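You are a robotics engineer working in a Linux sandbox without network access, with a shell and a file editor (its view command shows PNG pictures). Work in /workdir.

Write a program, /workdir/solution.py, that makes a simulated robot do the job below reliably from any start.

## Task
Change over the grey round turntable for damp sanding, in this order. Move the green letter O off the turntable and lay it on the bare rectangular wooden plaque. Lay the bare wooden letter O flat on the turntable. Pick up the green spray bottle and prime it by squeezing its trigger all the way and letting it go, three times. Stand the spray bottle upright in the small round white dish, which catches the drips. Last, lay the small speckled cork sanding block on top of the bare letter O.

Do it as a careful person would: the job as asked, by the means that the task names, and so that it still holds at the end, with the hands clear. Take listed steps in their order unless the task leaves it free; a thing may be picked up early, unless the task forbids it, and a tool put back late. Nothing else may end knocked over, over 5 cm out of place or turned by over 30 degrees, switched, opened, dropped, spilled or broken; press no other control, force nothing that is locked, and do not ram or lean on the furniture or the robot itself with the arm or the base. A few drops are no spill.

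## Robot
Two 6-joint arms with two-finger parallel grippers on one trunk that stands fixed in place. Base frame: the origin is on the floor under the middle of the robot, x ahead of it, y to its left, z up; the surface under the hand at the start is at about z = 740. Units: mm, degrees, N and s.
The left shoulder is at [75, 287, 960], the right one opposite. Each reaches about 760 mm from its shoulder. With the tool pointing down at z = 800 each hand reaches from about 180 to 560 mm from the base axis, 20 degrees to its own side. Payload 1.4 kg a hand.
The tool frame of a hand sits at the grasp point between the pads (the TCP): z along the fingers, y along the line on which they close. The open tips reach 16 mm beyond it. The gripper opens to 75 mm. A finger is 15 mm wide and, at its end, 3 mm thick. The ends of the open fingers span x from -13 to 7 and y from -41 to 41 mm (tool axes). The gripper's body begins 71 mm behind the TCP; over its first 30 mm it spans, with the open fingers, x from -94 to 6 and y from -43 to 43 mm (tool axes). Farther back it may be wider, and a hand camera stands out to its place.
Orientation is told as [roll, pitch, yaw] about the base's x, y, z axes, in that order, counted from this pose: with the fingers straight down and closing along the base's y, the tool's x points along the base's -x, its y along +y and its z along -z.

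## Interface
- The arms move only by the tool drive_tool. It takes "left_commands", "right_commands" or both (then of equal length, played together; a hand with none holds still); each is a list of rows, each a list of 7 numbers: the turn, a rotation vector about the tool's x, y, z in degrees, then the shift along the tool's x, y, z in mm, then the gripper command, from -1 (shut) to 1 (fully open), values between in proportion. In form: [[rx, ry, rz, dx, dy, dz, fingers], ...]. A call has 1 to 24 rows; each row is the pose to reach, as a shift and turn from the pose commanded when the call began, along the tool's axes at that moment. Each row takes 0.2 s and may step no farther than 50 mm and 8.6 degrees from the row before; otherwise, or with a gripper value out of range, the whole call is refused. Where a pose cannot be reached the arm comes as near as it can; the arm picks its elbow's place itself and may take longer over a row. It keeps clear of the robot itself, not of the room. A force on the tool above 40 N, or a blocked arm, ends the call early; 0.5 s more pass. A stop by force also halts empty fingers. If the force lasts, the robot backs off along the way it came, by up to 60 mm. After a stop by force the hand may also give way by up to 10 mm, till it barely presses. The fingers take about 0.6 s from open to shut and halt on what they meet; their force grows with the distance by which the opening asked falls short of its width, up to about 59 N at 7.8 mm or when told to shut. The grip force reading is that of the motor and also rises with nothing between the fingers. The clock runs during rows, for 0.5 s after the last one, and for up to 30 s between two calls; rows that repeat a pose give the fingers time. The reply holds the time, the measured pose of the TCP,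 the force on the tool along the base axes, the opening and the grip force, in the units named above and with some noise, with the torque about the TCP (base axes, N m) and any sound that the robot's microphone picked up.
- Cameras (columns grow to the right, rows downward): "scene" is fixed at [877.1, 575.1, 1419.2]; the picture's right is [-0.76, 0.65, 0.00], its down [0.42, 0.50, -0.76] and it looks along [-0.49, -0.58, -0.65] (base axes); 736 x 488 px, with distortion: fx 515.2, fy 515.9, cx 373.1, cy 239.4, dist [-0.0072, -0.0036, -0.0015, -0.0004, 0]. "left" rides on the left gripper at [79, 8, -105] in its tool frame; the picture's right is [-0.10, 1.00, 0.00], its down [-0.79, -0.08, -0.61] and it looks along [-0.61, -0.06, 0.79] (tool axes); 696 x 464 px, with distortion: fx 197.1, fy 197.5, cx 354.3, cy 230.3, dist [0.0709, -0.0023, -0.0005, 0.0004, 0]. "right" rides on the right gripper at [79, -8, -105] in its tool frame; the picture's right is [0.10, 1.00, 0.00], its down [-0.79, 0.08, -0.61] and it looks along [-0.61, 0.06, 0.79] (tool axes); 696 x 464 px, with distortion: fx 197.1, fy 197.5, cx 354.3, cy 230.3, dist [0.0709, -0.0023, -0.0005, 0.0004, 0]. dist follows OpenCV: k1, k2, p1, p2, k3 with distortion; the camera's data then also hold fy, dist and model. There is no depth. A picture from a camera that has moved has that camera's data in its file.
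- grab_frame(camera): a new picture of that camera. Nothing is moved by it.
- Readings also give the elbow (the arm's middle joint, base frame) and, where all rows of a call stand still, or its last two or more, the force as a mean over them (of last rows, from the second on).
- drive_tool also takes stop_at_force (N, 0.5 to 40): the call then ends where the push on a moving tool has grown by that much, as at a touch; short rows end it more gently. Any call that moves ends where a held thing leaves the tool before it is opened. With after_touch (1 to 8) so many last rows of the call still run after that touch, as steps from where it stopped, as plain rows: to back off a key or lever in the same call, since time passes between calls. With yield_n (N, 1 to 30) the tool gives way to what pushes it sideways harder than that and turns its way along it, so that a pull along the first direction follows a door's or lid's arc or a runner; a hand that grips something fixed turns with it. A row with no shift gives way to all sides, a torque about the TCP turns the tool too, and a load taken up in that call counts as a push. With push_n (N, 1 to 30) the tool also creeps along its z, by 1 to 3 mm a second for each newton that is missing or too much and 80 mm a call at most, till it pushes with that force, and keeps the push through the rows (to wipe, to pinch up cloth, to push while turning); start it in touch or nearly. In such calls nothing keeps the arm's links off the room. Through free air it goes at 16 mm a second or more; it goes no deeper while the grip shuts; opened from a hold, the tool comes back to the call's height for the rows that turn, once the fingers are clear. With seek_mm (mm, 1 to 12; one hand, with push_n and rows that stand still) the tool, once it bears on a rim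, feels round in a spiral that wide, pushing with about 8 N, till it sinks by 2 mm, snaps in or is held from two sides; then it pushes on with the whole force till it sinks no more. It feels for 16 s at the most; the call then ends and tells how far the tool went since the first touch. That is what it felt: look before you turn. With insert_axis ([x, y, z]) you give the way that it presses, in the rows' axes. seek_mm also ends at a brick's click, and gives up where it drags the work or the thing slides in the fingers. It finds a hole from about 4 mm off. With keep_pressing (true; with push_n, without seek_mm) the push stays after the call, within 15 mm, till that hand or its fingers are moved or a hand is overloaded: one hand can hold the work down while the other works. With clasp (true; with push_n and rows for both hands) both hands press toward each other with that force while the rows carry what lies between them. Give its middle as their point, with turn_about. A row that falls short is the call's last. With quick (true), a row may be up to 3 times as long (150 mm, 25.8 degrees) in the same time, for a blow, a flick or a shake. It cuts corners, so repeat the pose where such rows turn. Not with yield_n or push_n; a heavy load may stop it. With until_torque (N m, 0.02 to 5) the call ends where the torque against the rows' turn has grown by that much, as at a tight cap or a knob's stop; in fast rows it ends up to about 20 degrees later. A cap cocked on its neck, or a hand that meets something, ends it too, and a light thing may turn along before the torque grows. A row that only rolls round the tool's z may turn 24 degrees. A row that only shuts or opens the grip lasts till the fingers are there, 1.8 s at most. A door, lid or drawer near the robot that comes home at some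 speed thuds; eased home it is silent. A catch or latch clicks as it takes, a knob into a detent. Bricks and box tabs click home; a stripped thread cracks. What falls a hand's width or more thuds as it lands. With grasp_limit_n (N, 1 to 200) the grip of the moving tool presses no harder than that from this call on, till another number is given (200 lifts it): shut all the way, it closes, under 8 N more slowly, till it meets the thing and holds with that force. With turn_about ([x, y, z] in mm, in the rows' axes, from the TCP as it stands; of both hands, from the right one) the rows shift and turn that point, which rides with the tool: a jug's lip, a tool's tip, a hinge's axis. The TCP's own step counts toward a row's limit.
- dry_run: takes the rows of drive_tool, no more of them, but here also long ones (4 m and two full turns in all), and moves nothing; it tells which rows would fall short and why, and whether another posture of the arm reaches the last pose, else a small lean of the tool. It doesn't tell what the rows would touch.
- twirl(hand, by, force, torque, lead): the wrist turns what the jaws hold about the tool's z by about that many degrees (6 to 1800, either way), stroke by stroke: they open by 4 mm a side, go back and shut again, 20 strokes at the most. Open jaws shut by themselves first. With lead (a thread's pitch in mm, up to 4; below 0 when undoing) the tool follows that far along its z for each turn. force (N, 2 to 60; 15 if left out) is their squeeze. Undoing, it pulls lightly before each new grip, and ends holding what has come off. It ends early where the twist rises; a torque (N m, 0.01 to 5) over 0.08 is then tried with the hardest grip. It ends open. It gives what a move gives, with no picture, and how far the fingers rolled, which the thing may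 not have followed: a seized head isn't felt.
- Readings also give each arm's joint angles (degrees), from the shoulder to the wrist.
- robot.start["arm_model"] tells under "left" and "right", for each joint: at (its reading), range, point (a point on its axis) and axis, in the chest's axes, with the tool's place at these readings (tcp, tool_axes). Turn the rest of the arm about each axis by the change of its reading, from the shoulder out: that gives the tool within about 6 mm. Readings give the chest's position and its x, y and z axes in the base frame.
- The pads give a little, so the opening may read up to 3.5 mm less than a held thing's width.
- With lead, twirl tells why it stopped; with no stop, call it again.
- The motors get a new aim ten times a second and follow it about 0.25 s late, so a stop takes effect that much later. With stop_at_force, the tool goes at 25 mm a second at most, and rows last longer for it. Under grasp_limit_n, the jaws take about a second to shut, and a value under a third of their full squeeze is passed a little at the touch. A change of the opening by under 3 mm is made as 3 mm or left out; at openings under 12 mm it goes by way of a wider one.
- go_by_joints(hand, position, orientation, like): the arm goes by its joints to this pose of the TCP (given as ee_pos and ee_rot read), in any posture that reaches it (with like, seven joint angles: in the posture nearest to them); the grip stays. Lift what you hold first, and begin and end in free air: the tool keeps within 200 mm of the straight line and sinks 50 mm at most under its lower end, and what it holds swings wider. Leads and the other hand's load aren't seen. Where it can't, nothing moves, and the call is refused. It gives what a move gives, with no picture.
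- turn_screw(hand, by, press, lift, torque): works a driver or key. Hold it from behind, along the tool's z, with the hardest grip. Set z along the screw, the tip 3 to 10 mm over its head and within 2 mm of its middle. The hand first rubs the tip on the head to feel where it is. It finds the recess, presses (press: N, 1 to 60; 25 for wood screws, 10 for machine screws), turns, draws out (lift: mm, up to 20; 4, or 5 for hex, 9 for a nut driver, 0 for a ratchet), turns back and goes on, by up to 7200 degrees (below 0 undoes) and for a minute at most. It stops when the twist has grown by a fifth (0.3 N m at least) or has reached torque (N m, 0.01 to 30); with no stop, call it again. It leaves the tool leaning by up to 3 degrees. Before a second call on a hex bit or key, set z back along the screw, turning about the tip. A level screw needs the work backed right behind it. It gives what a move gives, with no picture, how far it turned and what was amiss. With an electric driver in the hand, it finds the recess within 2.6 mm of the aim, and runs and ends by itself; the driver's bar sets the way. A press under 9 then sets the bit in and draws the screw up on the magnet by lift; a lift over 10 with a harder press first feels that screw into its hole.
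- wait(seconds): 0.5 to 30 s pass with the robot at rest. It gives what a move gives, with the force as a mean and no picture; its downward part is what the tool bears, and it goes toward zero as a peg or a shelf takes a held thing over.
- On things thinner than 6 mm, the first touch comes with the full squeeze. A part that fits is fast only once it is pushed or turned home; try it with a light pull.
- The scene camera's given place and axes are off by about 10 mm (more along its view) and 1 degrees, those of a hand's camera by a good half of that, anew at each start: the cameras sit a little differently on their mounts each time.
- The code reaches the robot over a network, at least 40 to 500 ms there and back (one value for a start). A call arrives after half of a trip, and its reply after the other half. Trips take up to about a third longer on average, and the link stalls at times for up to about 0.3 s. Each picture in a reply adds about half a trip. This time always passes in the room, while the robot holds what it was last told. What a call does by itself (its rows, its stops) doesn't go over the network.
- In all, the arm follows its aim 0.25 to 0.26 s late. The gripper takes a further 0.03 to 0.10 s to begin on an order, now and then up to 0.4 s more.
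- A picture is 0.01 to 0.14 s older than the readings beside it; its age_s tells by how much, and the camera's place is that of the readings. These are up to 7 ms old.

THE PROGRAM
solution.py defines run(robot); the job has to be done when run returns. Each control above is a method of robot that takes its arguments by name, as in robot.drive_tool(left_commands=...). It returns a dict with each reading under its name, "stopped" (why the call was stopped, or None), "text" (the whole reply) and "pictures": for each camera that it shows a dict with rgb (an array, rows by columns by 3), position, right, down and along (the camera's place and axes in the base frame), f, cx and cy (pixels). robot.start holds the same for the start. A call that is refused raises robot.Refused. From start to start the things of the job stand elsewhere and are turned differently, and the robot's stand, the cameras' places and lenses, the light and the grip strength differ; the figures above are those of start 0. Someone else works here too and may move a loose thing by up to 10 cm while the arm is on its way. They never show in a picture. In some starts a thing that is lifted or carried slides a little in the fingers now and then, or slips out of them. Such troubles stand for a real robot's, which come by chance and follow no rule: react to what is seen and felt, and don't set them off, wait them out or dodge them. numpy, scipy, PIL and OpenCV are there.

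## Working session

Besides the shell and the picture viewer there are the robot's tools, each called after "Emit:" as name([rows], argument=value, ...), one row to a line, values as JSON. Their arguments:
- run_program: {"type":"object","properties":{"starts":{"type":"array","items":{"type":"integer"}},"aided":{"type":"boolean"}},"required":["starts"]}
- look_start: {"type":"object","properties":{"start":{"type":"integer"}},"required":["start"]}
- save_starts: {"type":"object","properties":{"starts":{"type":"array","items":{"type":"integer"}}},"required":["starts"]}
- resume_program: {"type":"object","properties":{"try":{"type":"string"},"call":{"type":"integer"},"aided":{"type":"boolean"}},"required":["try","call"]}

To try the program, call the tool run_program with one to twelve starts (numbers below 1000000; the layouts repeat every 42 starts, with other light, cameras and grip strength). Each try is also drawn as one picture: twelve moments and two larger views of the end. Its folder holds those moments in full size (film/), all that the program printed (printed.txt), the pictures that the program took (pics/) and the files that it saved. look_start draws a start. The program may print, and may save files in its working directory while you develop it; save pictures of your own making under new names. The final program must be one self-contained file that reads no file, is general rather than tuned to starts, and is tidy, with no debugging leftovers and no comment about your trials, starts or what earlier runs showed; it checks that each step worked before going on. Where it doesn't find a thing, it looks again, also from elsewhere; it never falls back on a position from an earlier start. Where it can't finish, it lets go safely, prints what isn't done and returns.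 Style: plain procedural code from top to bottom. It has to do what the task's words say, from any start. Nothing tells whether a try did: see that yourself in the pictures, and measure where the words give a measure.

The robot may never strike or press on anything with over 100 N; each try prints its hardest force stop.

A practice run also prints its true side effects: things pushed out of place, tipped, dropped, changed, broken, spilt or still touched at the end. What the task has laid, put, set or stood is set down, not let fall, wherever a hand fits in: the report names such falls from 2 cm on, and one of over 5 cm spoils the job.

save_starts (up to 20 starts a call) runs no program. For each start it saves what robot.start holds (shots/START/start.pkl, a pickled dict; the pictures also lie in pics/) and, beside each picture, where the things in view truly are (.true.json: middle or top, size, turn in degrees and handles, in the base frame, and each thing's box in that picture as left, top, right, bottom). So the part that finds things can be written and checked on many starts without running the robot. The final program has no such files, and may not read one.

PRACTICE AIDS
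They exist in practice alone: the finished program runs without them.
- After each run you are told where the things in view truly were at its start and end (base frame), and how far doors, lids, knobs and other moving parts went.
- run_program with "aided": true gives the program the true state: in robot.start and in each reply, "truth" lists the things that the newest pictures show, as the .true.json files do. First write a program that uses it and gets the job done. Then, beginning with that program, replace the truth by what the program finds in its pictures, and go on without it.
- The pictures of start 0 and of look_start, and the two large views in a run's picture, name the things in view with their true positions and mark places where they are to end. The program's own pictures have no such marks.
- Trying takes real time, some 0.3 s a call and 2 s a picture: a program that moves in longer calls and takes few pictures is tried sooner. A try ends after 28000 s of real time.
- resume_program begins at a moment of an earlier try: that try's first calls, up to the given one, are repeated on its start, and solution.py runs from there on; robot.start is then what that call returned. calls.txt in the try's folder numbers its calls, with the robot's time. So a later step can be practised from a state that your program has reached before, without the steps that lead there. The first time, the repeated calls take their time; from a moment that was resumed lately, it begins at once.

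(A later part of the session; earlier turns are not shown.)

```bash
cd /workdir; cat src/c_vision.py
```

```text
# ---------------------------------------------------------------- pictures

def colour_maps(image):
    """How well each pixel suits each of the colours that the shapes name, from 0 to 1."""
    hue, rich, value = cv2.split(cv2.cvtColor(image, cv2.COLOR_RGB2HSV))
    glare = ramp(value, 0.8, 0.95)
    warm = ramp(hue, 14, 20) * ramp(hue - 14 * glare, 56, 48)
    tan = warm * ramp(rich, 0.15, 0.25) * ramp(value, 0.15, 0.27)
    light = image.mean(2)
    speckle = cv2.blur(np.abs(light - cv2.medianBlur(light, 5)) / (light + 0.1), (5, 5))
    maps = {"tan": tan, "cork": tan * (0.2 + 0.8 * ramp(speckle, 0.006, 0.012)),
            "orange": warm * ramp(rich, 0.45, 0.6) * ramp(value, 0.2, 0.3),
            "mint": ramp(hue, 105, 125) * ramp(hue, 190, 175) * ramp(rich, 0.1, 0.2) * ramp(value, 0.14, 0.25),
            "green": ramp(hue, 90, 105) * ramp(hue, 160, 150) * ramp(rich, 0.1, 0.4) * ramp(value, 0.08, 0.14)}
    maps = {colour: np.maximum(suits, 0.4 * glare * ramp(rich, 0.45, 0.3)) for colour, suits in maps.items()}
    return {**maps, "white": ramp(rich, 0.3, 0.2) * ramp(value, 0.3, 0.6), "bright": ramp(value, 0.22, 0.45),
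            "dark": ramp(value, 0.55, 0.4) * ramp(rich * value, 0.12, 0.07)}


def picture_pose(picture):
    axes = np.array([picture["right"], picture["down"], picture["along"]], float).T
    return pose(picture["position"], Rotation.from_matrix(axes).as_matrix())


def prepare(world, camera, picture):
    """A view: a picture with its colour maps, its lens and the arms' readings at its time."""
    image = cv2.GaussianBlur(np.float32(picture["rgb"]) / 255, (0, 0), 0.6)
    colours = colour_maps(image)
    if "block" in world["dropped"]:  # it may have come down with its smooth side up
        colours["cork"] = colours["tan"]
    T, mount = picture_pose(picture), world["mount"].get(camera)
    if camera in SIDE:
        world["angles"][camera] = backward(camera, T @ inv(mount))[0]
    return {"camera": camera, "image": image, "colours": colours, "pose": T, "mount": mount,
            "angles": dict(world["angles"]), "width": dict(world["width"]),
            "focal": np.array([picture["f"], picture.get("fy", picture["f"])]),
            "centre": np.array([picture["cx"], picture["cy"]]), "lens": picture.get("dist", np.zeros(5))}


def project(view, points):
    """The pixels of points given in the camera's frame."""
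    x, y = (np.clip(points[..., k] / np.maximum(points[..., 2], 1), -3, 3) for k in (0, 1))
    k1, k2, p1, p2, k3 = view["lens"]
    r = x * x + y * y
    gain = 1 + r * (k1 + r * (k2 + r * k3))
    bent = [x * gain + 2 * p1 * x * y + p2 * (r + 2 * x * x), y * gain + p1 * (r + 2 * y * y) + 2 * p2 * x * y]
    return np.stack(bent, -1) * view["focal"] + view["centre"]


def in_frame(view, pixels):
    return ((pixels > 3) & (pixels < np.array(view["image"].shape[1::-1]) - 4)).all(-1)


def sample(image, pixels):
    return cv2.remap(image, np.float32(pixels), None, cv2.INTER_LINEAR, borderMode=cv2.BORDER_REPLICATE)


def sample_colours(view, colours, pixels):
    """For each row of pixels, how well they suit that row's colour."""
    values = np.zeros(pixels.shape[:2], np.float32)
    for colour in set(colours):
        values[colours == colour] = sample(view["colours"][colour], pixels[colours == colour])
    return values


def outline(shape, eye):
    """The edges that a shape shows to an eye: points, outward normals, whether it is a crease, colour."""
    found = []
    for piece in SHAPES[shape]:
        for points, normals in piece["skins"]:
            facing = (normals * (eye - points)).sum(-1)
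            both = np.concatenate([points, normals, facing[..., None]], -1)
            for a, b in ((both, np.roll(both, 1, 1)), (both[:-1], both[1:])):
                flips = a[..., 6] * b[..., 6] < 0
                a, b = a[flips], b[flips]
                rim = a + (b - a) * a[:, 6:] / (a[:, 6:] - b[:, 6:])
                found.append((rim[:, :3], rim[:, 3:6], np.zeros(len(rim), bool), np.full(len(rim), piece["colour"])))
            for ring, up in ((0, -1), (-1, 1)):
                lid, side = up * (eye[2] - points[ring, :, 2]), facing[ring]
                crease, shown = (lid > 0) & (side > 0), (lid > 0) | (side > 0)
                out = np.abs(lid)[:, None] * normals[ring] + np.outer(np.where(crease, -side, abs(side)), up * UP)
                found.append((points[ring][shown], out[shown], crease[shown], np.full(shown.sum(), piece["colour"])))
    points, normals, crease, colour = (np.concatenate(column) for column in zip(*found))
    return points, unit(normals), crease, colour


def expected_edges(belief, view, names):
    """The visible edges of some shapes in a picture, and how their pixels change with the state."""
    nearby = nudged(belief, np.vstack([np.zeros(STATES), 0.01 * np.eye(STATES)]))
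    cameras = camera_pose(view, nearby)
    poses = {name: thing_pose(view, name, nearby) for name in names if name in belief["place"]}
    if view["camera"] in SIDE:
        fingers = finger_solids(tool_pose(view, view["camera"], nearby), view["width"][view["camera"]])
        poses.update({name: T for name, T in fingers if name in names})
    solids = all_solids(view, belief)
    columns = []
    for name, T in poses.items():
        seen_as = inv(cameras) @ T
        points, normals, crease, colour = outline(name, inv(seen_as[0])[:3, 3])
        keep = in_frame(view, project(view, apply(seen_as[0], points))) & ~(crease & (colour == "dark"))
        keep[keep] = ~hidden(solids, apply(T[0], points[keep]), cameras[0, :3, 3])
        if keep.sum() < 15:
            continue
        spots = apply(seen_as, points[keep])
        pixels = project(view, spots)
        away = norm(spots[0], axis=1)
        along = project(view, spots[0] + np.cross(spots[0] / away[:, None], normals[keep] @ seen_as[0, :3, :3].T))
        across = (along - pixels[0])[:, ::-1] * [1, -1]
        scale = norm(across, axis=1) + 1e-9
        columns.append((np.full(keep.sum(), name), pixels[0], across / scale[:, None], crease[keep], colour[keep],
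                        np.moveaxis(pixels[1:] - pixels[0], 0, -1) / 0.01, view["focal"][0] / spots[0, :, 2],
                        np.full(keep.sum(), keep.mean())))
    keys = "name", "pixel", "normal", "crease", "colour", "slope", "scale", "share"
    return dict(zip(keys, map(np.concatenate, zip(*columns))))


def match_edges(view, edges, pixels, reach):
    """Along each edge's normal, the offset of the best edge in the picture and how good that is."""
    steps = np.arange(-np.ceil(reach) - 3.5, np.ceil(reach) + 3.6, 0.5)
    line = pixels[:, None] + steps[:, None] * edges["normal"][:, None]
    shades, suits = sample(view["image"], line), sample_colours(view, edges["colour"], line)
    jump = norm(shades[:, 7:-5] - shades[:, 5:-7], axis=-1)
    contrast = jump / (jump + 0.02 + 0.03 * norm(shades[:, 6:-6], axis=-1))
    inner = (suits[:, :-12] + suits[:, 2:-10] + suits[:, 3:-9]) / 3
    outer = (suits[:, 12:] + suits[:, 10:-2] + suits[:, 9:-3]) / 3
    quality = contrast * (0.15 + 0.85 * inner) * np.where(edges["crease"][:, None], 0.6 * outer, 1 - 0.5 * outer)
    quality = quality[:, 1:-1] * (jump[:, 1:-1] >= jump[:, 2:]) * (jump[:, 1:-1] >= jump[:, :-2])
    steps, rows = steps[7:-7], np.arange(len(pixels))
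    best = (quality * np.exp(-0.5 * (steps / reach) ** 2)).argmax(1)
    a, b, c = (jump[rows, best + k] for k in range(3))
    return steps[best] + 0.5 * np.clip(0.5 * (a - c) / np.minimum(a - 2 * b + c, -1e-6), -0.5, 0.5), quality[rows, best]


def rim_score(view, colours, inner, outer):
    """For many tries side by side, how well pixels just inside and outside an outline suit it."""
    jump = norm(sample(view["image"], inner) - sample(view["image"], outer), axis=-1)
    inside, outside = sample_colours(view, colours, inner), sample_colours(view, colours, outer)
    return (jump / (jump + 0.12) * (0.1 + 0.9 * inside) * (1 - 0.6 * outside) * in_frame(view, inner)).mean(0)


def rough_step(view, edges, cov):
    """Where the belief is vague, a step of the state that brings the outlines onto their colours."""
    rng = np.random.default_rng(0)
    rim = np.flatnonzero(~edges["crease"])
    rim = rim[::1 + len(rim) // 400]
    root = np.linalg.cholesky(cov + 1e-9 * np.eye(STATES))
    _, size, ways = np.linalg.svd(edges["slope"][rim].reshape(-1, STATES) @ root, full_matrices=False)
    ways = root @ ways[size > 1.5 * np.sqrt(len(rim))].T
    if not ways.size:
        return np.zeros(STATES)
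    moves = edges["slope"][rim] @ ways
    middle, spread = np.zeros(ways.shape[1]), np.full(ways.shape[1], 1.4)
    for gap in (8, 6, 4, 3, 2.5):
        tries = middle + spread * rng.standard_normal((400, len(middle)))
        pixels = edges["pixel"][rim, None] + np.swapaxes(moves @ tries.T, 1, 2)
        aside = gap * edges["normal"][rim, None]
        score = rim_score(view, edges["colour"][rim], pixels - aside, pixels + aside) - 0.002 * (tries ** 2).sum(1)
        best = tries[np.argsort(-score)[:20]]
        middle, spread = best.mean(0), 1.2 * best.std(0)
    return ways @ middle


def fit(belief, view, names, rough=True):
    """The belief updated by the edges of some shapes, and for each the quality and the visible share."""
    known = inv(belief["cov"])
    step, information, marks = np.zeros(STATES), known, {}
    for reaches in ((), (8, 5, 4), (3, 2, 2))[not rough:]:
        edges = expected_edges(nudged(belief, step), view, names)
        if not edges:
            return belief, {}
        if not reaches:
            step = rough_step(view, edges, belief["cov"])
            continue
        slope = np.einsum("nk,nks->ns", edges["normal"], edges["slope"])
        _, owner, counts = np.unique(edges["name"], return_inverse=True, return_counts=True)
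        trust = 20 / np.maximum(counts, 80)[owner] / (0.3 ** 2 + (0.6 * edges["scale"]) ** 2)
        slack = np.maximum(1, 0.8 * edges["scale"])
        origin = step
        for reach in reaches:
            offset, quality = match_edges(view, edges, edges["pixel"] + edges["slope"] @ (step - origin), reach + 1)
            wanted = offset + slope @ step
            for _ in range(3):
                miss = (wanted - slope @ step) / slack
                weight = trust * quality / (1 + (miss / (0.35 * reach)) ** 2)
                information = known + slope.T @ (weight[:, None] * slope)
                step = np.linalg.solve(information, slope.T @ (weight * wanted))
        agrees = quality * ramp(np.abs(wanted - slope @ step) / slack, 1.6, 0.6)
        for name in set(edges["name"]):
            own = edges["name"] == name
            marks[name] = agrees[own].sum() / np.where(edges["crease"][own], 0.6, 1).sum(), edges["share"][own][0]
    return {**nudged(belief, step), "cov": inv(information)}, marks


# ---------------------------------------------------------------- finding things

CELL, TILE = 5.0, 12
FIELD = pose([-120, -840, 0])[:3, 3] + CELL * np.moveaxis(np.mgrid[:18 * TILE, :28 * TILE, :1][..., 0], 0, -1)
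HEADINGS = {"turntable": [0], "dish": [0], "bottle": range(0, 360, 30),
            **dict.fromkeys(["green O", "bare O", "plaque", "block"], range(0, 180, 12))}
SURE = {"turntable": 0.38, "green O": 0.42, "bottle": 0.33, "bare O": 0.47, "dish": 0.46, "plaque": 0.48, "block": 0.48}
LIKELY = 0.55  # the part of such a merit that bears out a place where a thing is expected
COARSEST = 4.0  # mm a pixel, beyond which a picture is not searched


def charted(chart, points):
    """What a map of the field says at some points."""
    cell = np.clip(np.rint((points[..., :2] - FIELD[0, 0, :2]) / CELL), 0, np.array(chart.shape) - 1).astype(int)
    return chart[cell[..., 0], cell[..., 1]]


def candidates(belief, view, name, near):
    """The poses, tile by tile over the table, at which a thing's outline suits the picture best."""
    camera = camera_pose(view, belief)
    spots = FIELD + ground(belief, name, FIELD)[..., None] * UP
    body = SHAPES[name][0]
    middle = spots + (body["low"] + body["high"]) / 2 * UP
    pixels = project(view, apply(inv(camera), middle))
    suits = cv2.blur(sample(view["colours"][body["colour"]], pixels) * in_frame(view, pixels), (13, 13))
    others = [(other, T) for other, T in belief["place"].items()
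              if not belief["holder"][other] and name not in CARRIERS.get(other, ())]
    allowed = (suits > 0.25) & (distance(others, spots + 25 * UP) > 8)
    allowed &= norm(spots - camera[:3, 3], axis=-1) < COARSEST * view["focal"][0]
    if near is not None:
        allowed &= norm(FIELD[..., :2] - near[:2], axis=-1) < 170
    tiles = np.c_[np.argwhere(allowed) // TILE, spots[allowed][:, 2]]
    found = []
    for tile in np.unique(tiles, axis=0):
        places = spots[allowed][(tiles == tile).all(1)]
        for heading in HEADINGS[name]:
            rest = pose([0, 0, 0], turn("z", heading))
            points, normals, crease, colour = outline(name, apply(inv(rest), camera[None, :3, 3] - places.mean(0))[0])
            rim = np.flatnonzero(~crease)
            rim = rim[::1 + len(rim) // 80]
            inner, outer = (project(view, apply(inv(camera), apply(rest, points[rim] + side * normals[rim])[:, None] + places))
                            for side in (-4, 4))
            score = rim_score(view, colour[rim], inner, outer)
            found.append((score.max(), pose(places[score.argmax()]) @ rest))
    chosen = []
    for _, T in sorted(found, key=lambda item: -item[0])[:60]:
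        if all(np.max(np.divide(apart(T, other), (15, 20))) > 1 for other in chosen):
            chosen.append(T)
    return chosen[:7]


def face_points(name):
    """Points all over the face that tells a thing: its top, or the bottle's shoulder."""
    body = SHAPES[name][0]
    if name == "bottle":
        points = body["skins"][0][0].reshape(-1, 3)
        return points[(points[:, 2] > 85) & (points[:, 2] < 135)]
    points = (FIELD[:45, :45] - FIELD[22, 22]).reshape(-1, 3) + body["high"][2] * UP
    return points[part_distance(body, points - 4.5 * UP) < -4]


FACES = {name: face_points(name) for name in THINGS}


def face_evidence(belief, view, name):
    """How much of a thing's face has its colour in a picture, from 0 to 1."""
    camera, T = camera_pose(view, belief), thing_pose(view, name, belief)
    points = apply(T, FACES[name])
    pixels = project(view, apply(inv(camera), points))
    pixels = pixels[in_frame(view, pixels) & ~hidden(all_solids(view, belief), points, camera[:3, 3])][None]
    above = np.array([thing_pose(view, other, belief)[:3, 3] - T[:3, 3] for other in belief["place"]])
    shaded = ((norm(above[:, :2], axis=1) < 70) & (above[:, 2] > 5)).any()
    if pixels.shape[1] < 20 or (shaded and name in ("plaque", "dish")):
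        return 0.7
    suits = ramp(np.mean(sample(view["colours"][SHAPES[name][0]["colour"]], pixels) > 0.35), 0.45, 0.9)
    if name == "plaque":
        shades = sample(view["image"], pixels)[0]
        usual = np.median(shades, 0)
        suits *= ramp(np.mean(norm(shades - usual, axis=1) < 0.15 * norm(usual)), 0.3, 0.85)
    return suits


def judge(belief, view, name, marks):
    """How well a picture bears out a thing's place, and how well it shows that place, both from 0 to 1."""
    if name not in marks:
        return 0, 0
    quality, share = marks[name]
    coarseness = norm(camera_pose(view, belief)[:3, 3] - thing_pose(view, name, belief)[:3, 3]) / view["focal"][0]
    return (quality * ramp(share, 0, 0.35) * (0.3 + 0.7 * face_evidence(belief, view, name)),
            ramp(share, 0.15, 0.45) * ramp(coarseness, COARSEST, 0.7 * COARSEST))


def try_place(belief, view, name, T, doubt, rough=False):
    """A thing fitted to a picture from a guess: how good the fit is, and its place."""
    trial, marks = fit(with_thing(belief, name, T, doubt, belief["holder"].get(name)), view, [name], rough)
    return judge(trial, view, name, marks)[0], trial["place"][name]


def search(world, belief, view, name, anywhere):
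    """The best fit of a thing where it is believed to be, else around there or all over the table."""
    found = [(0, None)]
    place = belief["place"].get(name)
    if belief["holder"].get(name):
        for droop in (0, -12, 12, -25, 25):
            found.append(try_place(belief, view, name, pose([0, 0, 0], turn("y", droop)) @ place, GRIPPED, True))
            if found[-1][0] > SURE[name] + 0.1:
                break
        return max(found, key=lambda item: item[0])
    if place is not None:
        found.append(try_place(belief, view, name, place, doubt_at_rest(name, place), True))
    if max(quality for quality, _ in found) < SURE[name] + 0.12:
        for T in candidates(without(belief, name), view, name, None if anywhere or place is None else place[:3, 3]):
            quality, T = try_place(belief, view, name, T, doubt_at_rest(name, T))
            found.append((quality - 0.12 * (charted(world["clutter gap"], T[:3, 3]) < 0), T))
    return max(found, key=lambda item: item[0])


def drifted(world, view):
    """The belief grown less sure since the last picture."""
    belief, drift = world["belief"], np.zeros(STATES)
    for hand in SIDE:
        moved = np.abs(view["angles"][hand] - world["last angles"][hand]).max()
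        drift[SLOT[hand]] = np.multiply(ARM_DRIFT, min(1, 0.2 + moved / 25))
    for name, holder in belief["holder"].items():
        drift[SLOT[name]] = GRIP_DRIFT if holder else REST_DRIFT
    world["last angles"] = view["angles"]
    return {**belief, "cov": belief["cov"] + np.diag(drift ** 2)}


def lost(world, name):
    return world["credit"][name] < LIKELY * SURE[name]


def vouched_for(world, name):
    """Whether what has been laid on a thing is still seen there, so that the thing itself must be beneath it."""
    places = world["belief"]["place"]
    loads = [load for load in world["touched"] if name in CARRIERS[load] and not world["belief"]["holder"][load]]
    return any(norm((places[load] - places[name])[:2, 3]) < 50 and not lost(world, load) for load in loads)


def backing(belief, views, name, place):
    """The best merit that some pictures give a place of a thing, summed over the cameras."""
    merits = [(view["camera"], try_place(belief, view, name, place, RESTING)[0]) for view in views]
    return sum(max(merit for source, merit in merits if source == camera) for camera in dict(merits))


def study(world, view, wanted=(), jury=()):
    """Updates the belief by a picture, finds anew what has moved, and returns the things recognised.

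    With a jury of pictures, wanted things are sought all over the table, and it decides between rival places.
    A thing's credit is the best merit that it has had in its place, until a picture shows it missing there.
    A hand's camera sees too little of a bottle that hangs from that same hand.
    """
    belief = drifted(world, view)
    things = [name for name in THINGS if (name, belief["holder"].get(name)) != ("bottle", view["camera"])]
    fitted, marks = fit(belief, view, things + FINGERS)
    good = [name for name, (quality, _) in marks.items()
            if quality > (LIKELY * SURE[name] if name in THINGS and not belief["holder"][name] else 0.18)]
    belief = fitted if len(good) == len(marks) else fit(belief, view, good)[0]
    seen = []
    for name in things:
        quality, telling = judge(fitted, view, name, marks)
        credit = max(quality, world["credit"][name] * (1 - telling * ramp(quality / SURE[name], 0.45, 0.2)))
        if vouched_for(world, name):
            credit = max(credit, world["credit"][name])
        elif name in wanted or (telling > 0.5 and quality < LIKELY * SURE[name]):
            better, place = search(world, belief, view, name, jury and name in wanted)
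            holder, former = belief["holder"].get(name), belief["place"].get(name)
            if better <= SURE[name]:
                moved = False
            elif holder or (telling > 0.5 and apart(place, former)[0] < 50):
                moved = better > quality + (0.15 if holder else 0.08)
            else:
                moved = (credit < LIKELY * SURE[name]
                         or backing(belief, jury, name, place) > backing(belief, jury, name, former) + 0.08)
            if moved:
                doubt = GRIPPED if holder else np.multiply(doubt_at_rest(name, place), [3, 3, 1, 1, 1, 2.5])
                belief = fit(with_thing(belief, name, place, doubt, holder), view, [name], rough=False)[0]
                quality, credit, world["witnesses"][name] = better, better, set()
        if quality > LIKELY * SURE[name]:
            seen.append(name)
        if quality > SURE[name]:
            world["witnesses"][name].add(view["camera"])
        world["credit"][name] = credit
    world["belief"] = belief
    return seen


def bare_table(belief, view):
    """The cells of the field that a picture shows as bare table."""
    camera = camera_pose(view, belief)
    points = FIELD + (TABLE + 16) * UP
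    pixels = project(view, apply(inv(camera), points))
    free = in_frame(view, pixels) & (sample(view["colours"]["dark"], pixels) > 0.5)
    free &= norm(points - camera[:3, 3], axis=-1) < COARSEST * view["focal"][0]
    free[free] = ~hidden(all_solids(view, belief), points[free], camera[:3, 3])
    return free


def signed_gap(mask):
    """For each cell of the field, how far it lies outside a region."""
    mask = np.uint8(mask)
    return CELL * (cv2.distanceTransform(1 - mask, cv2.DIST_L2, 5) - cv2.distanceTransform(mask, cv2.DIST_L2, 5) - 0.5)


def hull_gap(points):
    """For each cell of the field, how far it lies outside the convex hull of some points."""
    area = np.zeros(FIELD.shape[:2], np.uint8)
    cells = np.int32((points[:, :2] - FIELD[0, 0, :2])[:, ::-1] / CELL)
    return signed_gap(cv2.fillConvexPoly(area, cv2.convexHull(cells), 1))


def chart_table(world):
    """Maps where other things may stand, and where there is surely table.

    The table's edge runs between the robot and the job's things, so there is table among and just behind them.
    """
    clutter = ~np.any([bare_table(world["belief"], view) for view in world["views"]], 0)
    places, feet = world["belief"]["place"], []
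    for name, T in places.items():
        clutter &= side_distance(SHAPES[name][0]["rows"], apply(inv(T), FIELD + (T[2, 3] + 27) * UP)) > 9
        feet += [point for point in apply(T, cloud(name, 6)) if point[2] < T[2, 3] + 1 < TABLE + 20]
    world["clutter gap"] = signed_gap(cv2.morphologyEx(np.uint8(clutter), cv2.MORPH_OPEN, np.ones((3, 3))))
    world["outside"] = hull_gap(np.array([T[:3, 3] for T in places.values()]))
    world["off table"] = hull_gap(np.vstack([feet, feet + 250 * unit(np.array(feet) * [1, 1, 0])]))
```

```bash
cd /workdir; cat src/d_plan.py
```

```text
# ---------------------------------------------------------------- clearance
# For planning, a hand is a set of balls in its tool frame: x, y, z, radius and the gap it likes.

HAND_BALLS = ([(88, y, -126, 14, 25) for y in (-7, 7)] + [(55, 0, -127, 10, 25), (20, 0, -127, 12, 25)]
              + [(-44, 0, z, 32, 30) for z in (-125, -160, -195)] + [(-78, 0, -118, 20, 25)]
              + [(x, y, -82, 24, 25) for x in (-12, -45, -78) for y in (-27, 27)])
FINGER_BALLS = [(-8, 12, -50, 15, 15), (-40, 12, -52, 15, 15), (-70, 12, -58, 15, 15), (-3, 6, -25, 9, 10),
                (-28, 6, -26, 9, 10), (1, 3, -6, 5, 7), (-15, 3, -4, 5, 7), (2, 2, 11, 4, 6), (-5, 2, 7, 4, 6)]
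ARM_BALLS = [(0.6, 40), (1, 48), (1.25, 42), (1.5, 40), (1.75, 40), (2, 42), (2.5, 42), (3, 42), (3.7, 38)]
HOVER = 60
REGRASP = 6
LOADS = {name: cloud(name, 22) for name in THINGS}


def balls(belief, hand, angles, opening):
    """The middles, radii and wanted gaps of the balls that stand for a hand and its arm."""
    T, joints = true_arm(belief, hand, angles)
    own = np.array(HAND_BALLS + [(x, side * (y + opening / 2), *rest) for x, y, *rest in FINGER_BALLS for side in (-1, 1)])
    along, radii = np.array(ARM_BALLS).T
    shares = np.maximum(0, 1 - np.abs(along[:, None] - np.arange(5)))
    return (np.concatenate([apply(T, own[:, :3]), shares @ joints], -2),
            np.r_[own[:, 3], radii], np.r_[own[:, 4], np.full(len(radii), 35)])


def obstacles(world, *ignored):
    belief = world["belief"]
    return [("stand", np.eye(4))] + [(name, T) for name, T in belief["place"].items()
                                     if name not in ignored and not belief["holder"][name]]


def other_arm(world, hand):
    other = OTHER[hand]
    load = [(name, thing_pose(world, name)) for name in THINGS if name == held(world, other)]
    return arm_solids(world["belief"], other, world["angles"][other], world["width"][other]) + load


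def clutter_gap(world, points):
    top = TABLE + 36 + 190 * ramp(charted(world["outside"], points), 240, 560)
    return corner_distance(charted(world["clutter gap"], points), points[..., 2] - top)


def arm_gaps(world, hand, angles, opening, solids):
    """For each ball its gap to known things, table and own arm, its gap to other things, and the gap it likes."""
    points, radii, wanted = balls(world["belief"], hand, angles, opening)
    known = np.minimum(distance(solids, points, 85), points[..., 2] - TABLE)
    count = len(HAND_BALLS)
    shoulder, upper_arm = np.array([60, 300 * SIDE[hand], 900]), points[..., -len(ARM_BALLS), None, :]
    for own in (shoulder, shoulder + 60 * UP, (shoulder + 2 * upper_arm) / 3, upper_arm):
        known[..., :count] = np.minimum(known[..., :count], norm(points[..., :count, :] - own, axis=-1) - 45)
    return known - radii, clutter_gap(world, points) - radii, wanted


def posture_cost(world, hand, poses, opening, solids, way=HOVER * UP):
    """What it costs in reach and clearance to bring a tool to each pose from a way off; inf if it can't."""
    flat = poses.reshape(-1, 4, 4)
    way = np.broadcast_to(way, poses.shape[:-2] + (3,)).reshape(-1, 3)
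    cost = np.zeros(len(flat))
    for share in (0, 1):
        live = np.flatnonzero(np.isfinite(cost))
        angles, margin = readings_for(world["belief"], hand, pose(share * way[live]) @ flat[live])
        strain = 6 * ramp(margin, 22, 2) ** 2 + 16 * ramp(margin, 10, 2) + 5 * ramp(angles[:, 0], 50, 90) ** 2
        cost[live] = np.maximum(cost[live], np.where(margin > 2, strain, np.inf))
        live, angles = live[margin > 2], angles[margin > 2]
        for part_of in np.array_split(np.arange(len(live)), 1 + len(live) // 3000):
            known, other, wanted = arm_gaps(world, hand, angles[part_of], opening, solids)
            tight = 10 * ramp(known, wanted, 2) ** 2 + 30 * ramp(known, 0.5 * wanted, 0) ** 2 * (wanted > 20)
            tight = np.where(known > 1.5, tight, np.inf).max(-1, initial=0)
            tight += 12 * (ramp(other, 0.6 * wanted, -6) ** 2).max(-1, initial=0)
            cost[live[part_of]] += tight * (1 - 0.6 * share)
    return cost.reshape(poses.shape[:-2])


def holding_cost(world, hand, poses, grasps, *conditions):
    """The posture cost of each grasp of a thing in each of some poses, reckoned a few grasps at a time."""
    batches = np.array_split(grasps, 1 + len(grasps) * len(poses) // 30000)
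    return np.concatenate([posture_cost(world, hand, poses @ batch[:, None], *conditions) for batch in batches])


def resting_cost(world, name, poses, solids, wanted):
    """What it costs in clearance to lower a thing to each pose."""
    points = apply(poses, LOADS[name])
    known = np.min([distance(solids, points + height * UP, wanted).min(-1) for height in (2, 25, 50)], 0)
    other = clutter_gap(world, points).min(-1)
    return np.where(known > 2, 12 * ramp(known, wanted, 0) ** 2, np.inf) + 14 * ramp(other, 0.6 * wanted, -8) ** 2


# ---------------------------------------------------------------- grasps and goals

def pinch(point, heading, tilt, depth):
    """The tool pose that sinks the pads to a depth round a point of a top face, and their length there."""
    T = pointing([0, 0, 0], heading, tilt)
    pad = apply(T, PAD)
    sunk = pad[:, 2] < pad[:, 2].min() + depth
    forwards = np.array([np.cos(np.radians(heading)), np.sin(np.radians(heading)), 0])
    span = pad[sunk] @ forwards
    return pose(point - forwards * (span.min() + span.max()) / 2 - (pad[:, 2].min() + depth) * UP) @ T, np.ptp(span)


PAD = np.array([(x, 0, z + 1) for z in np.arange(-45, 14.5) for x in (6, np.interp(z, *np.array(FINGER).T[:2]))])
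TILTS = (-15, 0, 15, 27, 36, 42, 47, 52, 56, 60, 64)


def letter_grasps():
    """Across the wall of an O, with one finger in its hole.

    At a straight wall the hand may lean back from the O to reach farther. In a bend, fingers that
    come in flat are apt to twist it.
    """
    holds = (21, 0, 0), (15, 0, 1.5), (18, 11, 5), (15, 21, 9)
    for end, heading, tilt, (depth, lean, cost) in product((0, 180), (90, 270), TILTS, holds):
        half = pose([0, 0, 0], turn("z", end))
        T, length = pinch([0, 0, depth / 2], heading, tilt, depth)
        cost += 1.5 * ramp(abs(tilt - 20), 20, 45)
        for y in (-16, -8, 0, 8, 16):
            if length < 60 - 2 * abs(y):
                yield half @ pose([37, y, 31 - depth / 2], turn("y", lean)) @ T, cost + (y / 16) ** 2
        for angle in range(18, 180, 18):
            if length < 26 and not lean:
                in_bend = half @ pose([0, 21, 0], turn("z", angle)) @ pose([37, 0, 31 - depth / 2])
                yield in_bend @ T, cost + 12 + 13 * ramp(tilt, 27, 56)


def block_grasps():
    for x in (-25, -12, 0, 12, 25):
        for heading in (0, 180):
            for tilt in TILTS:
                for depth, shallow in ((20, 0), (14, 1.5)):
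                    yield pinch([x, 0, 30], heading, tilt, depth)[0], (x / 18) ** 2 + shallow + ramp(abs(tilt - 20), 20, 45)


def bottle_grasps():
    """Across the head, which leaves the trigger and the collar free for the other hand."""
    for x in (-14, -2, 10):
        for heading in (0, 180):
            for tilt in range(-10, 76, 5):
                yield pinch([x, 0, 223], heading, tilt, 25)[0], ((x + 2) / 10) ** 2 + 2 * ramp(abs(tilt - 30), 15, 45)


def gather(grasps):
    return tuple(np.array(column) for column in zip(*grasps))


GRASPS = {"green O": gather(letter_grasps()), "bare O": gather(letter_grasps()), "block": gather(block_grasps()),
          "bottle": gather(bottle_grasps())}
WIDTHS = {"green O": 36, "bare O": 36, "block": 62, "bottle": 26}
OPENINGS = {"green O": 64, "bare O": 64, "block": 75, "bottle": 70}


def squared(grasps):
    """What grasps become when the closing pads have turned the thing's upright sides flat against them."""
    closing = grasps[..., :3, 1]
    righting = Rotation.from_rotvec(np.cross(closing, unit(closing * [1, 1, 0])))
    return pose(grasps[..., :3, 3], righting.as_matrix() @ grasps[..., :3, :3])


def goals(world, name, target, fine=False):
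    """The poses in which a thing may end on its target, with what each costs. Far away, few are in reach."""
    base = world["belief"]["place"][target]
    step = 5 if fine or np.hypot(base[0, 3] - 60, abs(base[1, 3]) - 300) > 690 else 10
    if target == "plaque":
        along, across = np.arange(-36, 37, 12 * step / 10), np.arange(-39, 40, 3)
    else:
        along = across = {"turntable": [-30, -15, 0, 15, 30], "bare O": [-10, 0, 10], "dish": [0]}[target]
    x, y, heading = np.meshgrid(along, across, np.arange(0, 360, step), indexing="ij")
    poses = base @ pose(np.stack([x, y, 0 * x + TOPS[target]], -1), turn("z", heading.ravel()).reshape(x.shape + (3, 3)))
    crooked = {"plaque": 7 * ramp(np.abs(heading % 180 - 90), 0, 45), "bare O": ramp(np.abs(heading % 180 - 90), 0, 45)}
    cost = (x ** 2 + y ** 2) / {"plaque": 100, "turntable": 200}.get(target, 40) + crooked.get(target, 0)
    cost = cost + resting_cost(world, name, poses, obstacles(world, name, target, *CARRIERS.get(target, ())), 10)
    keep = np.isfinite(cost) & (np.argsort(np.argsort(cost, 1), 1) < 3) & (cost < cost.min() + 25)
    return poses[keep], cost[keep] - cost.min()


def free_spots(world, name):
    """Poses near the job's things at which a thing can be put down for a while, with their costs."""
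    step, margin, headings = (6, 200, np.arange(0, 360, 30)) if name == "bottle" else (7, 60, np.arange(0, 180, 22.5))
    firm = (world["outside"] < margin) & (world["off table"] < -25)
    places = FIELD[::step, ::step][firm[::step, ::step]] + TABLE * UP
    here = thing_pose(world, name)[None, :3, 3] * [1, 1, 0]
    places = np.vstack([places, here + ground(world["belief"], name, here) * UP])
    poses = pose(places[:, None], turn("z", headings))
    cost = resting_cost(world, name, poses, obstacles(world, name), 30) + 6 * ramp(poses[..., 0, 3], 260, 200)
    if name == "green O" and places[-1, 2] > TABLE + 40:
        cost[-1] = 0
    return poses[cost < 6], cost[cost < 6]


def spots_out_of_the_way(world):
    """Free spots for the bottle, which cost the more the nearer they are to the arms' ways to the other things."""
    poses, cost = free_spots(world, "bottle")
    ways = np.array([(1 - share) * np.array([60, 300 * side]) + share * thing_pose(world, name)[:2, 3]
                     for side in SIDE.values() for name in ("turntable", "plaque", "bare O") for share in (0.5, 0.65, 0.8, 1)])
    cost = cost + 20 * ramp(norm(poses[:, None, :2, 3] - ways, axis=-1).min(1), 230, 60)
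    cost = cost + 5 * ramp(norm(poses[:, :2, 3] - thing_pose(world, "dish")[:2, 3], axis=1), 180, 100)
    cheapest = np.argsort(cost)[:400]
    return poses[cheapest], cost[cheapest]


def laying_cost(world, hand, name, grasps, ends):
    """What it costs to lay a thing down in each of some poses, for each grasp."""
    return holding_cost(world, hand, ends[0], grasps, OPENINGS[name] - 10, obstacles(world, name)) + ends[1]


def cheapest_laying(world, name, ends):
    """The onward cost for a plan whose end is one of some poses."""
    return lambda hand, grasps: laying_cost(world, hand, name, grasps, ends).min(1, initial=np.inf)


def plan(world, name, onward_cost):
    """The cheapest way to take a thing for its next use, at once or by way of a free spot.

    onward_cost(hand, grasps) tells what that use costs. Returns the whole cost, the hand, its grasp
    and the spot to go to first, if any.
    """
    now, solids, opening = world["belief"]["place"][name], obstacles(world, name), OPENINGS[name]
    grasps, grasp_cost = GRASPS[name]
    holds = squared(grasps)
    distrust = sum(8 * ramp(np.max(apart(grasps, failed), 0), 25, 0) for failed in world["failed grasps"][name])
    taking = {hand: grasp_cost + distrust + posture_cost(world, hand, now @ grasps, opening, solids) for hand in SIDE}
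    options = [(np.inf, None, None, None)]
    for hand in SIDE:
        able = np.flatnonzero(taking[hand] < taking[hand].min() + 40)
        if len(able):
            total = taking[hand][able] + onward_cost(hand, holds[able])
            options.append((total.min(), hand, grasps[able[total.argmin()]], None))
    spots, spot_cost = free_spots(world, name)
    if min(option[0] for option in options) > REGRASP + 4 and len(spots):
        onwards = np.full(len(spots), np.inf)
        for hand in SIDE:
            rest = grasp_cost + onward_cost(hand, holds)
            able = np.argsort(rest)[:60]
            total = holding_cost(world, hand, spots, grasps[able], opening, solids).T + rest[able]
            onwards = np.minimum(onwards, total.min(1))
        useful = np.argsort(onwards + spot_cost)[:150]
        for hand in SIDE:
            able = np.argsort(taking[hand])[:200]
            total = holding_cost(world, hand, spots[useful], holds[able], opening, solids).T + taking[hand][able]
            total += (onwards + spot_cost)[useful, None] + REGRASP
            spot, grasp = np.unravel_index(total.argmin(), total.shape)
            options.append((total.min(), hand, grasps[able[grasp]], spots[useful[spot]]))
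    return min(options, key=lambda option: option[0])


def bottle_in_the_way(world, name, target):
    """Whether it is the bottle that makes a thing hard to bring to its target."""
    def cost(case):
        return plan(case, name, cheapest_laying(case, name, goals(case, name, target)))[0]

    usual = cost(world)
    return usual > 19 and usual > cost({**world, "belief": without(world["belief"], "bottle")}) + 8


# The squeezing hand comes from the side, with one finger before the trigger and one behind the collar.
SQUEEZES = np.array([pointing([-15.5, 0, height], heading, tilt, roll) @ pose([0, 0, 4]) for heading in (90, -90)
                     for height, tilt, roll in ((150, 90, 0), (152.5, 96, 0), (155, 102, 0), (163, 60, 180),
                                                (164, 70, 180), (165, 80, 180), (166, 90, 180))])
OPEN_HAND = np.concatenate([apply(T, cloud(shape, 8)) for shape, T in
                            finger_solids(np.eye(4), 75) + finger_solids(np.eye(4), 48) + [("palm", np.eye(4))]])
RUN_IN = 70


def priming_options(world, holder, grasps):
    """For each grasp of the bottle: the least cost of priming, the bottle's pose and the other hand's squeeze."""
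    solids = obstacles(world, "bottle")
    places = FIELD[::12, ::12][world["outside"][::12, ::12] < 300]
    places = places[(np.abs(places[:, 0] - 420) < 200) & (np.abs(places[:, 1]) < 330)]
    places = (places[:, None] + np.outer(TABLE + np.array([55, 95, 135]), UP)).reshape(-1, 3)
    poses = pose(places[:, None], turn("z", np.arange(0, 360, 15))).reshape(-1, 4, 4)
    load, middle = apply(poses, LOADS["bottle"]), poses[:, :3, 3]
    below = middle * [1, 1, 0] + (TABLE + 10) * UP
    cost = (12 * ramp(np.minimum(distance(solids, load), clutter_gap(world, load)).min(1), 40, 10) ** 2
            + 3 * ramp(np.minimum(distance(solids, below, 100), clutter_gap(world, below)), 100, 0)
            + (middle[:, 2] - TABLE) / 25 + np.maximum(charted(world["outside"], middle), 0) / 40 + poses[:, 0, 0] - 1)
    poses, cost = poses[cost < 14], cost[cost < 14]
    tools = poses[:, None] @ SQUEEZES
    cost = cost[:, None] + posture_cost(world, OTHER[holder], tools, 75, solids, -RUN_IN * tools[..., :3, 2])
    keep = np.argsort(cost.min(1))[:500]
    poses, cost = poses[keep], cost[keep]
    holding = holding_cost(world, holder, poses, grasps, WIDTHS["bottle"], solids, 10 * UP)
    gaps = np.array([distance(finger_solids(grasp, WIDTHS["bottle"]) + [("palm", grasp), ("camera", grasp)],
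                              apply(SQUEEZES, OPEN_HAND), 30).min(1) for grasp in grasps])
    total = cost + holding[..., None] + np.where(gaps > 4, 12 * ramp(gaps, 25, 0) ** 2, np.inf)[:, None]
    place, squeeze = np.unravel_index(total.reshape(len(grasps), -1).argmin(1), cost.shape)
    return total.min((1, 2)), poses[place], SQUEEZES[squeeze]
```

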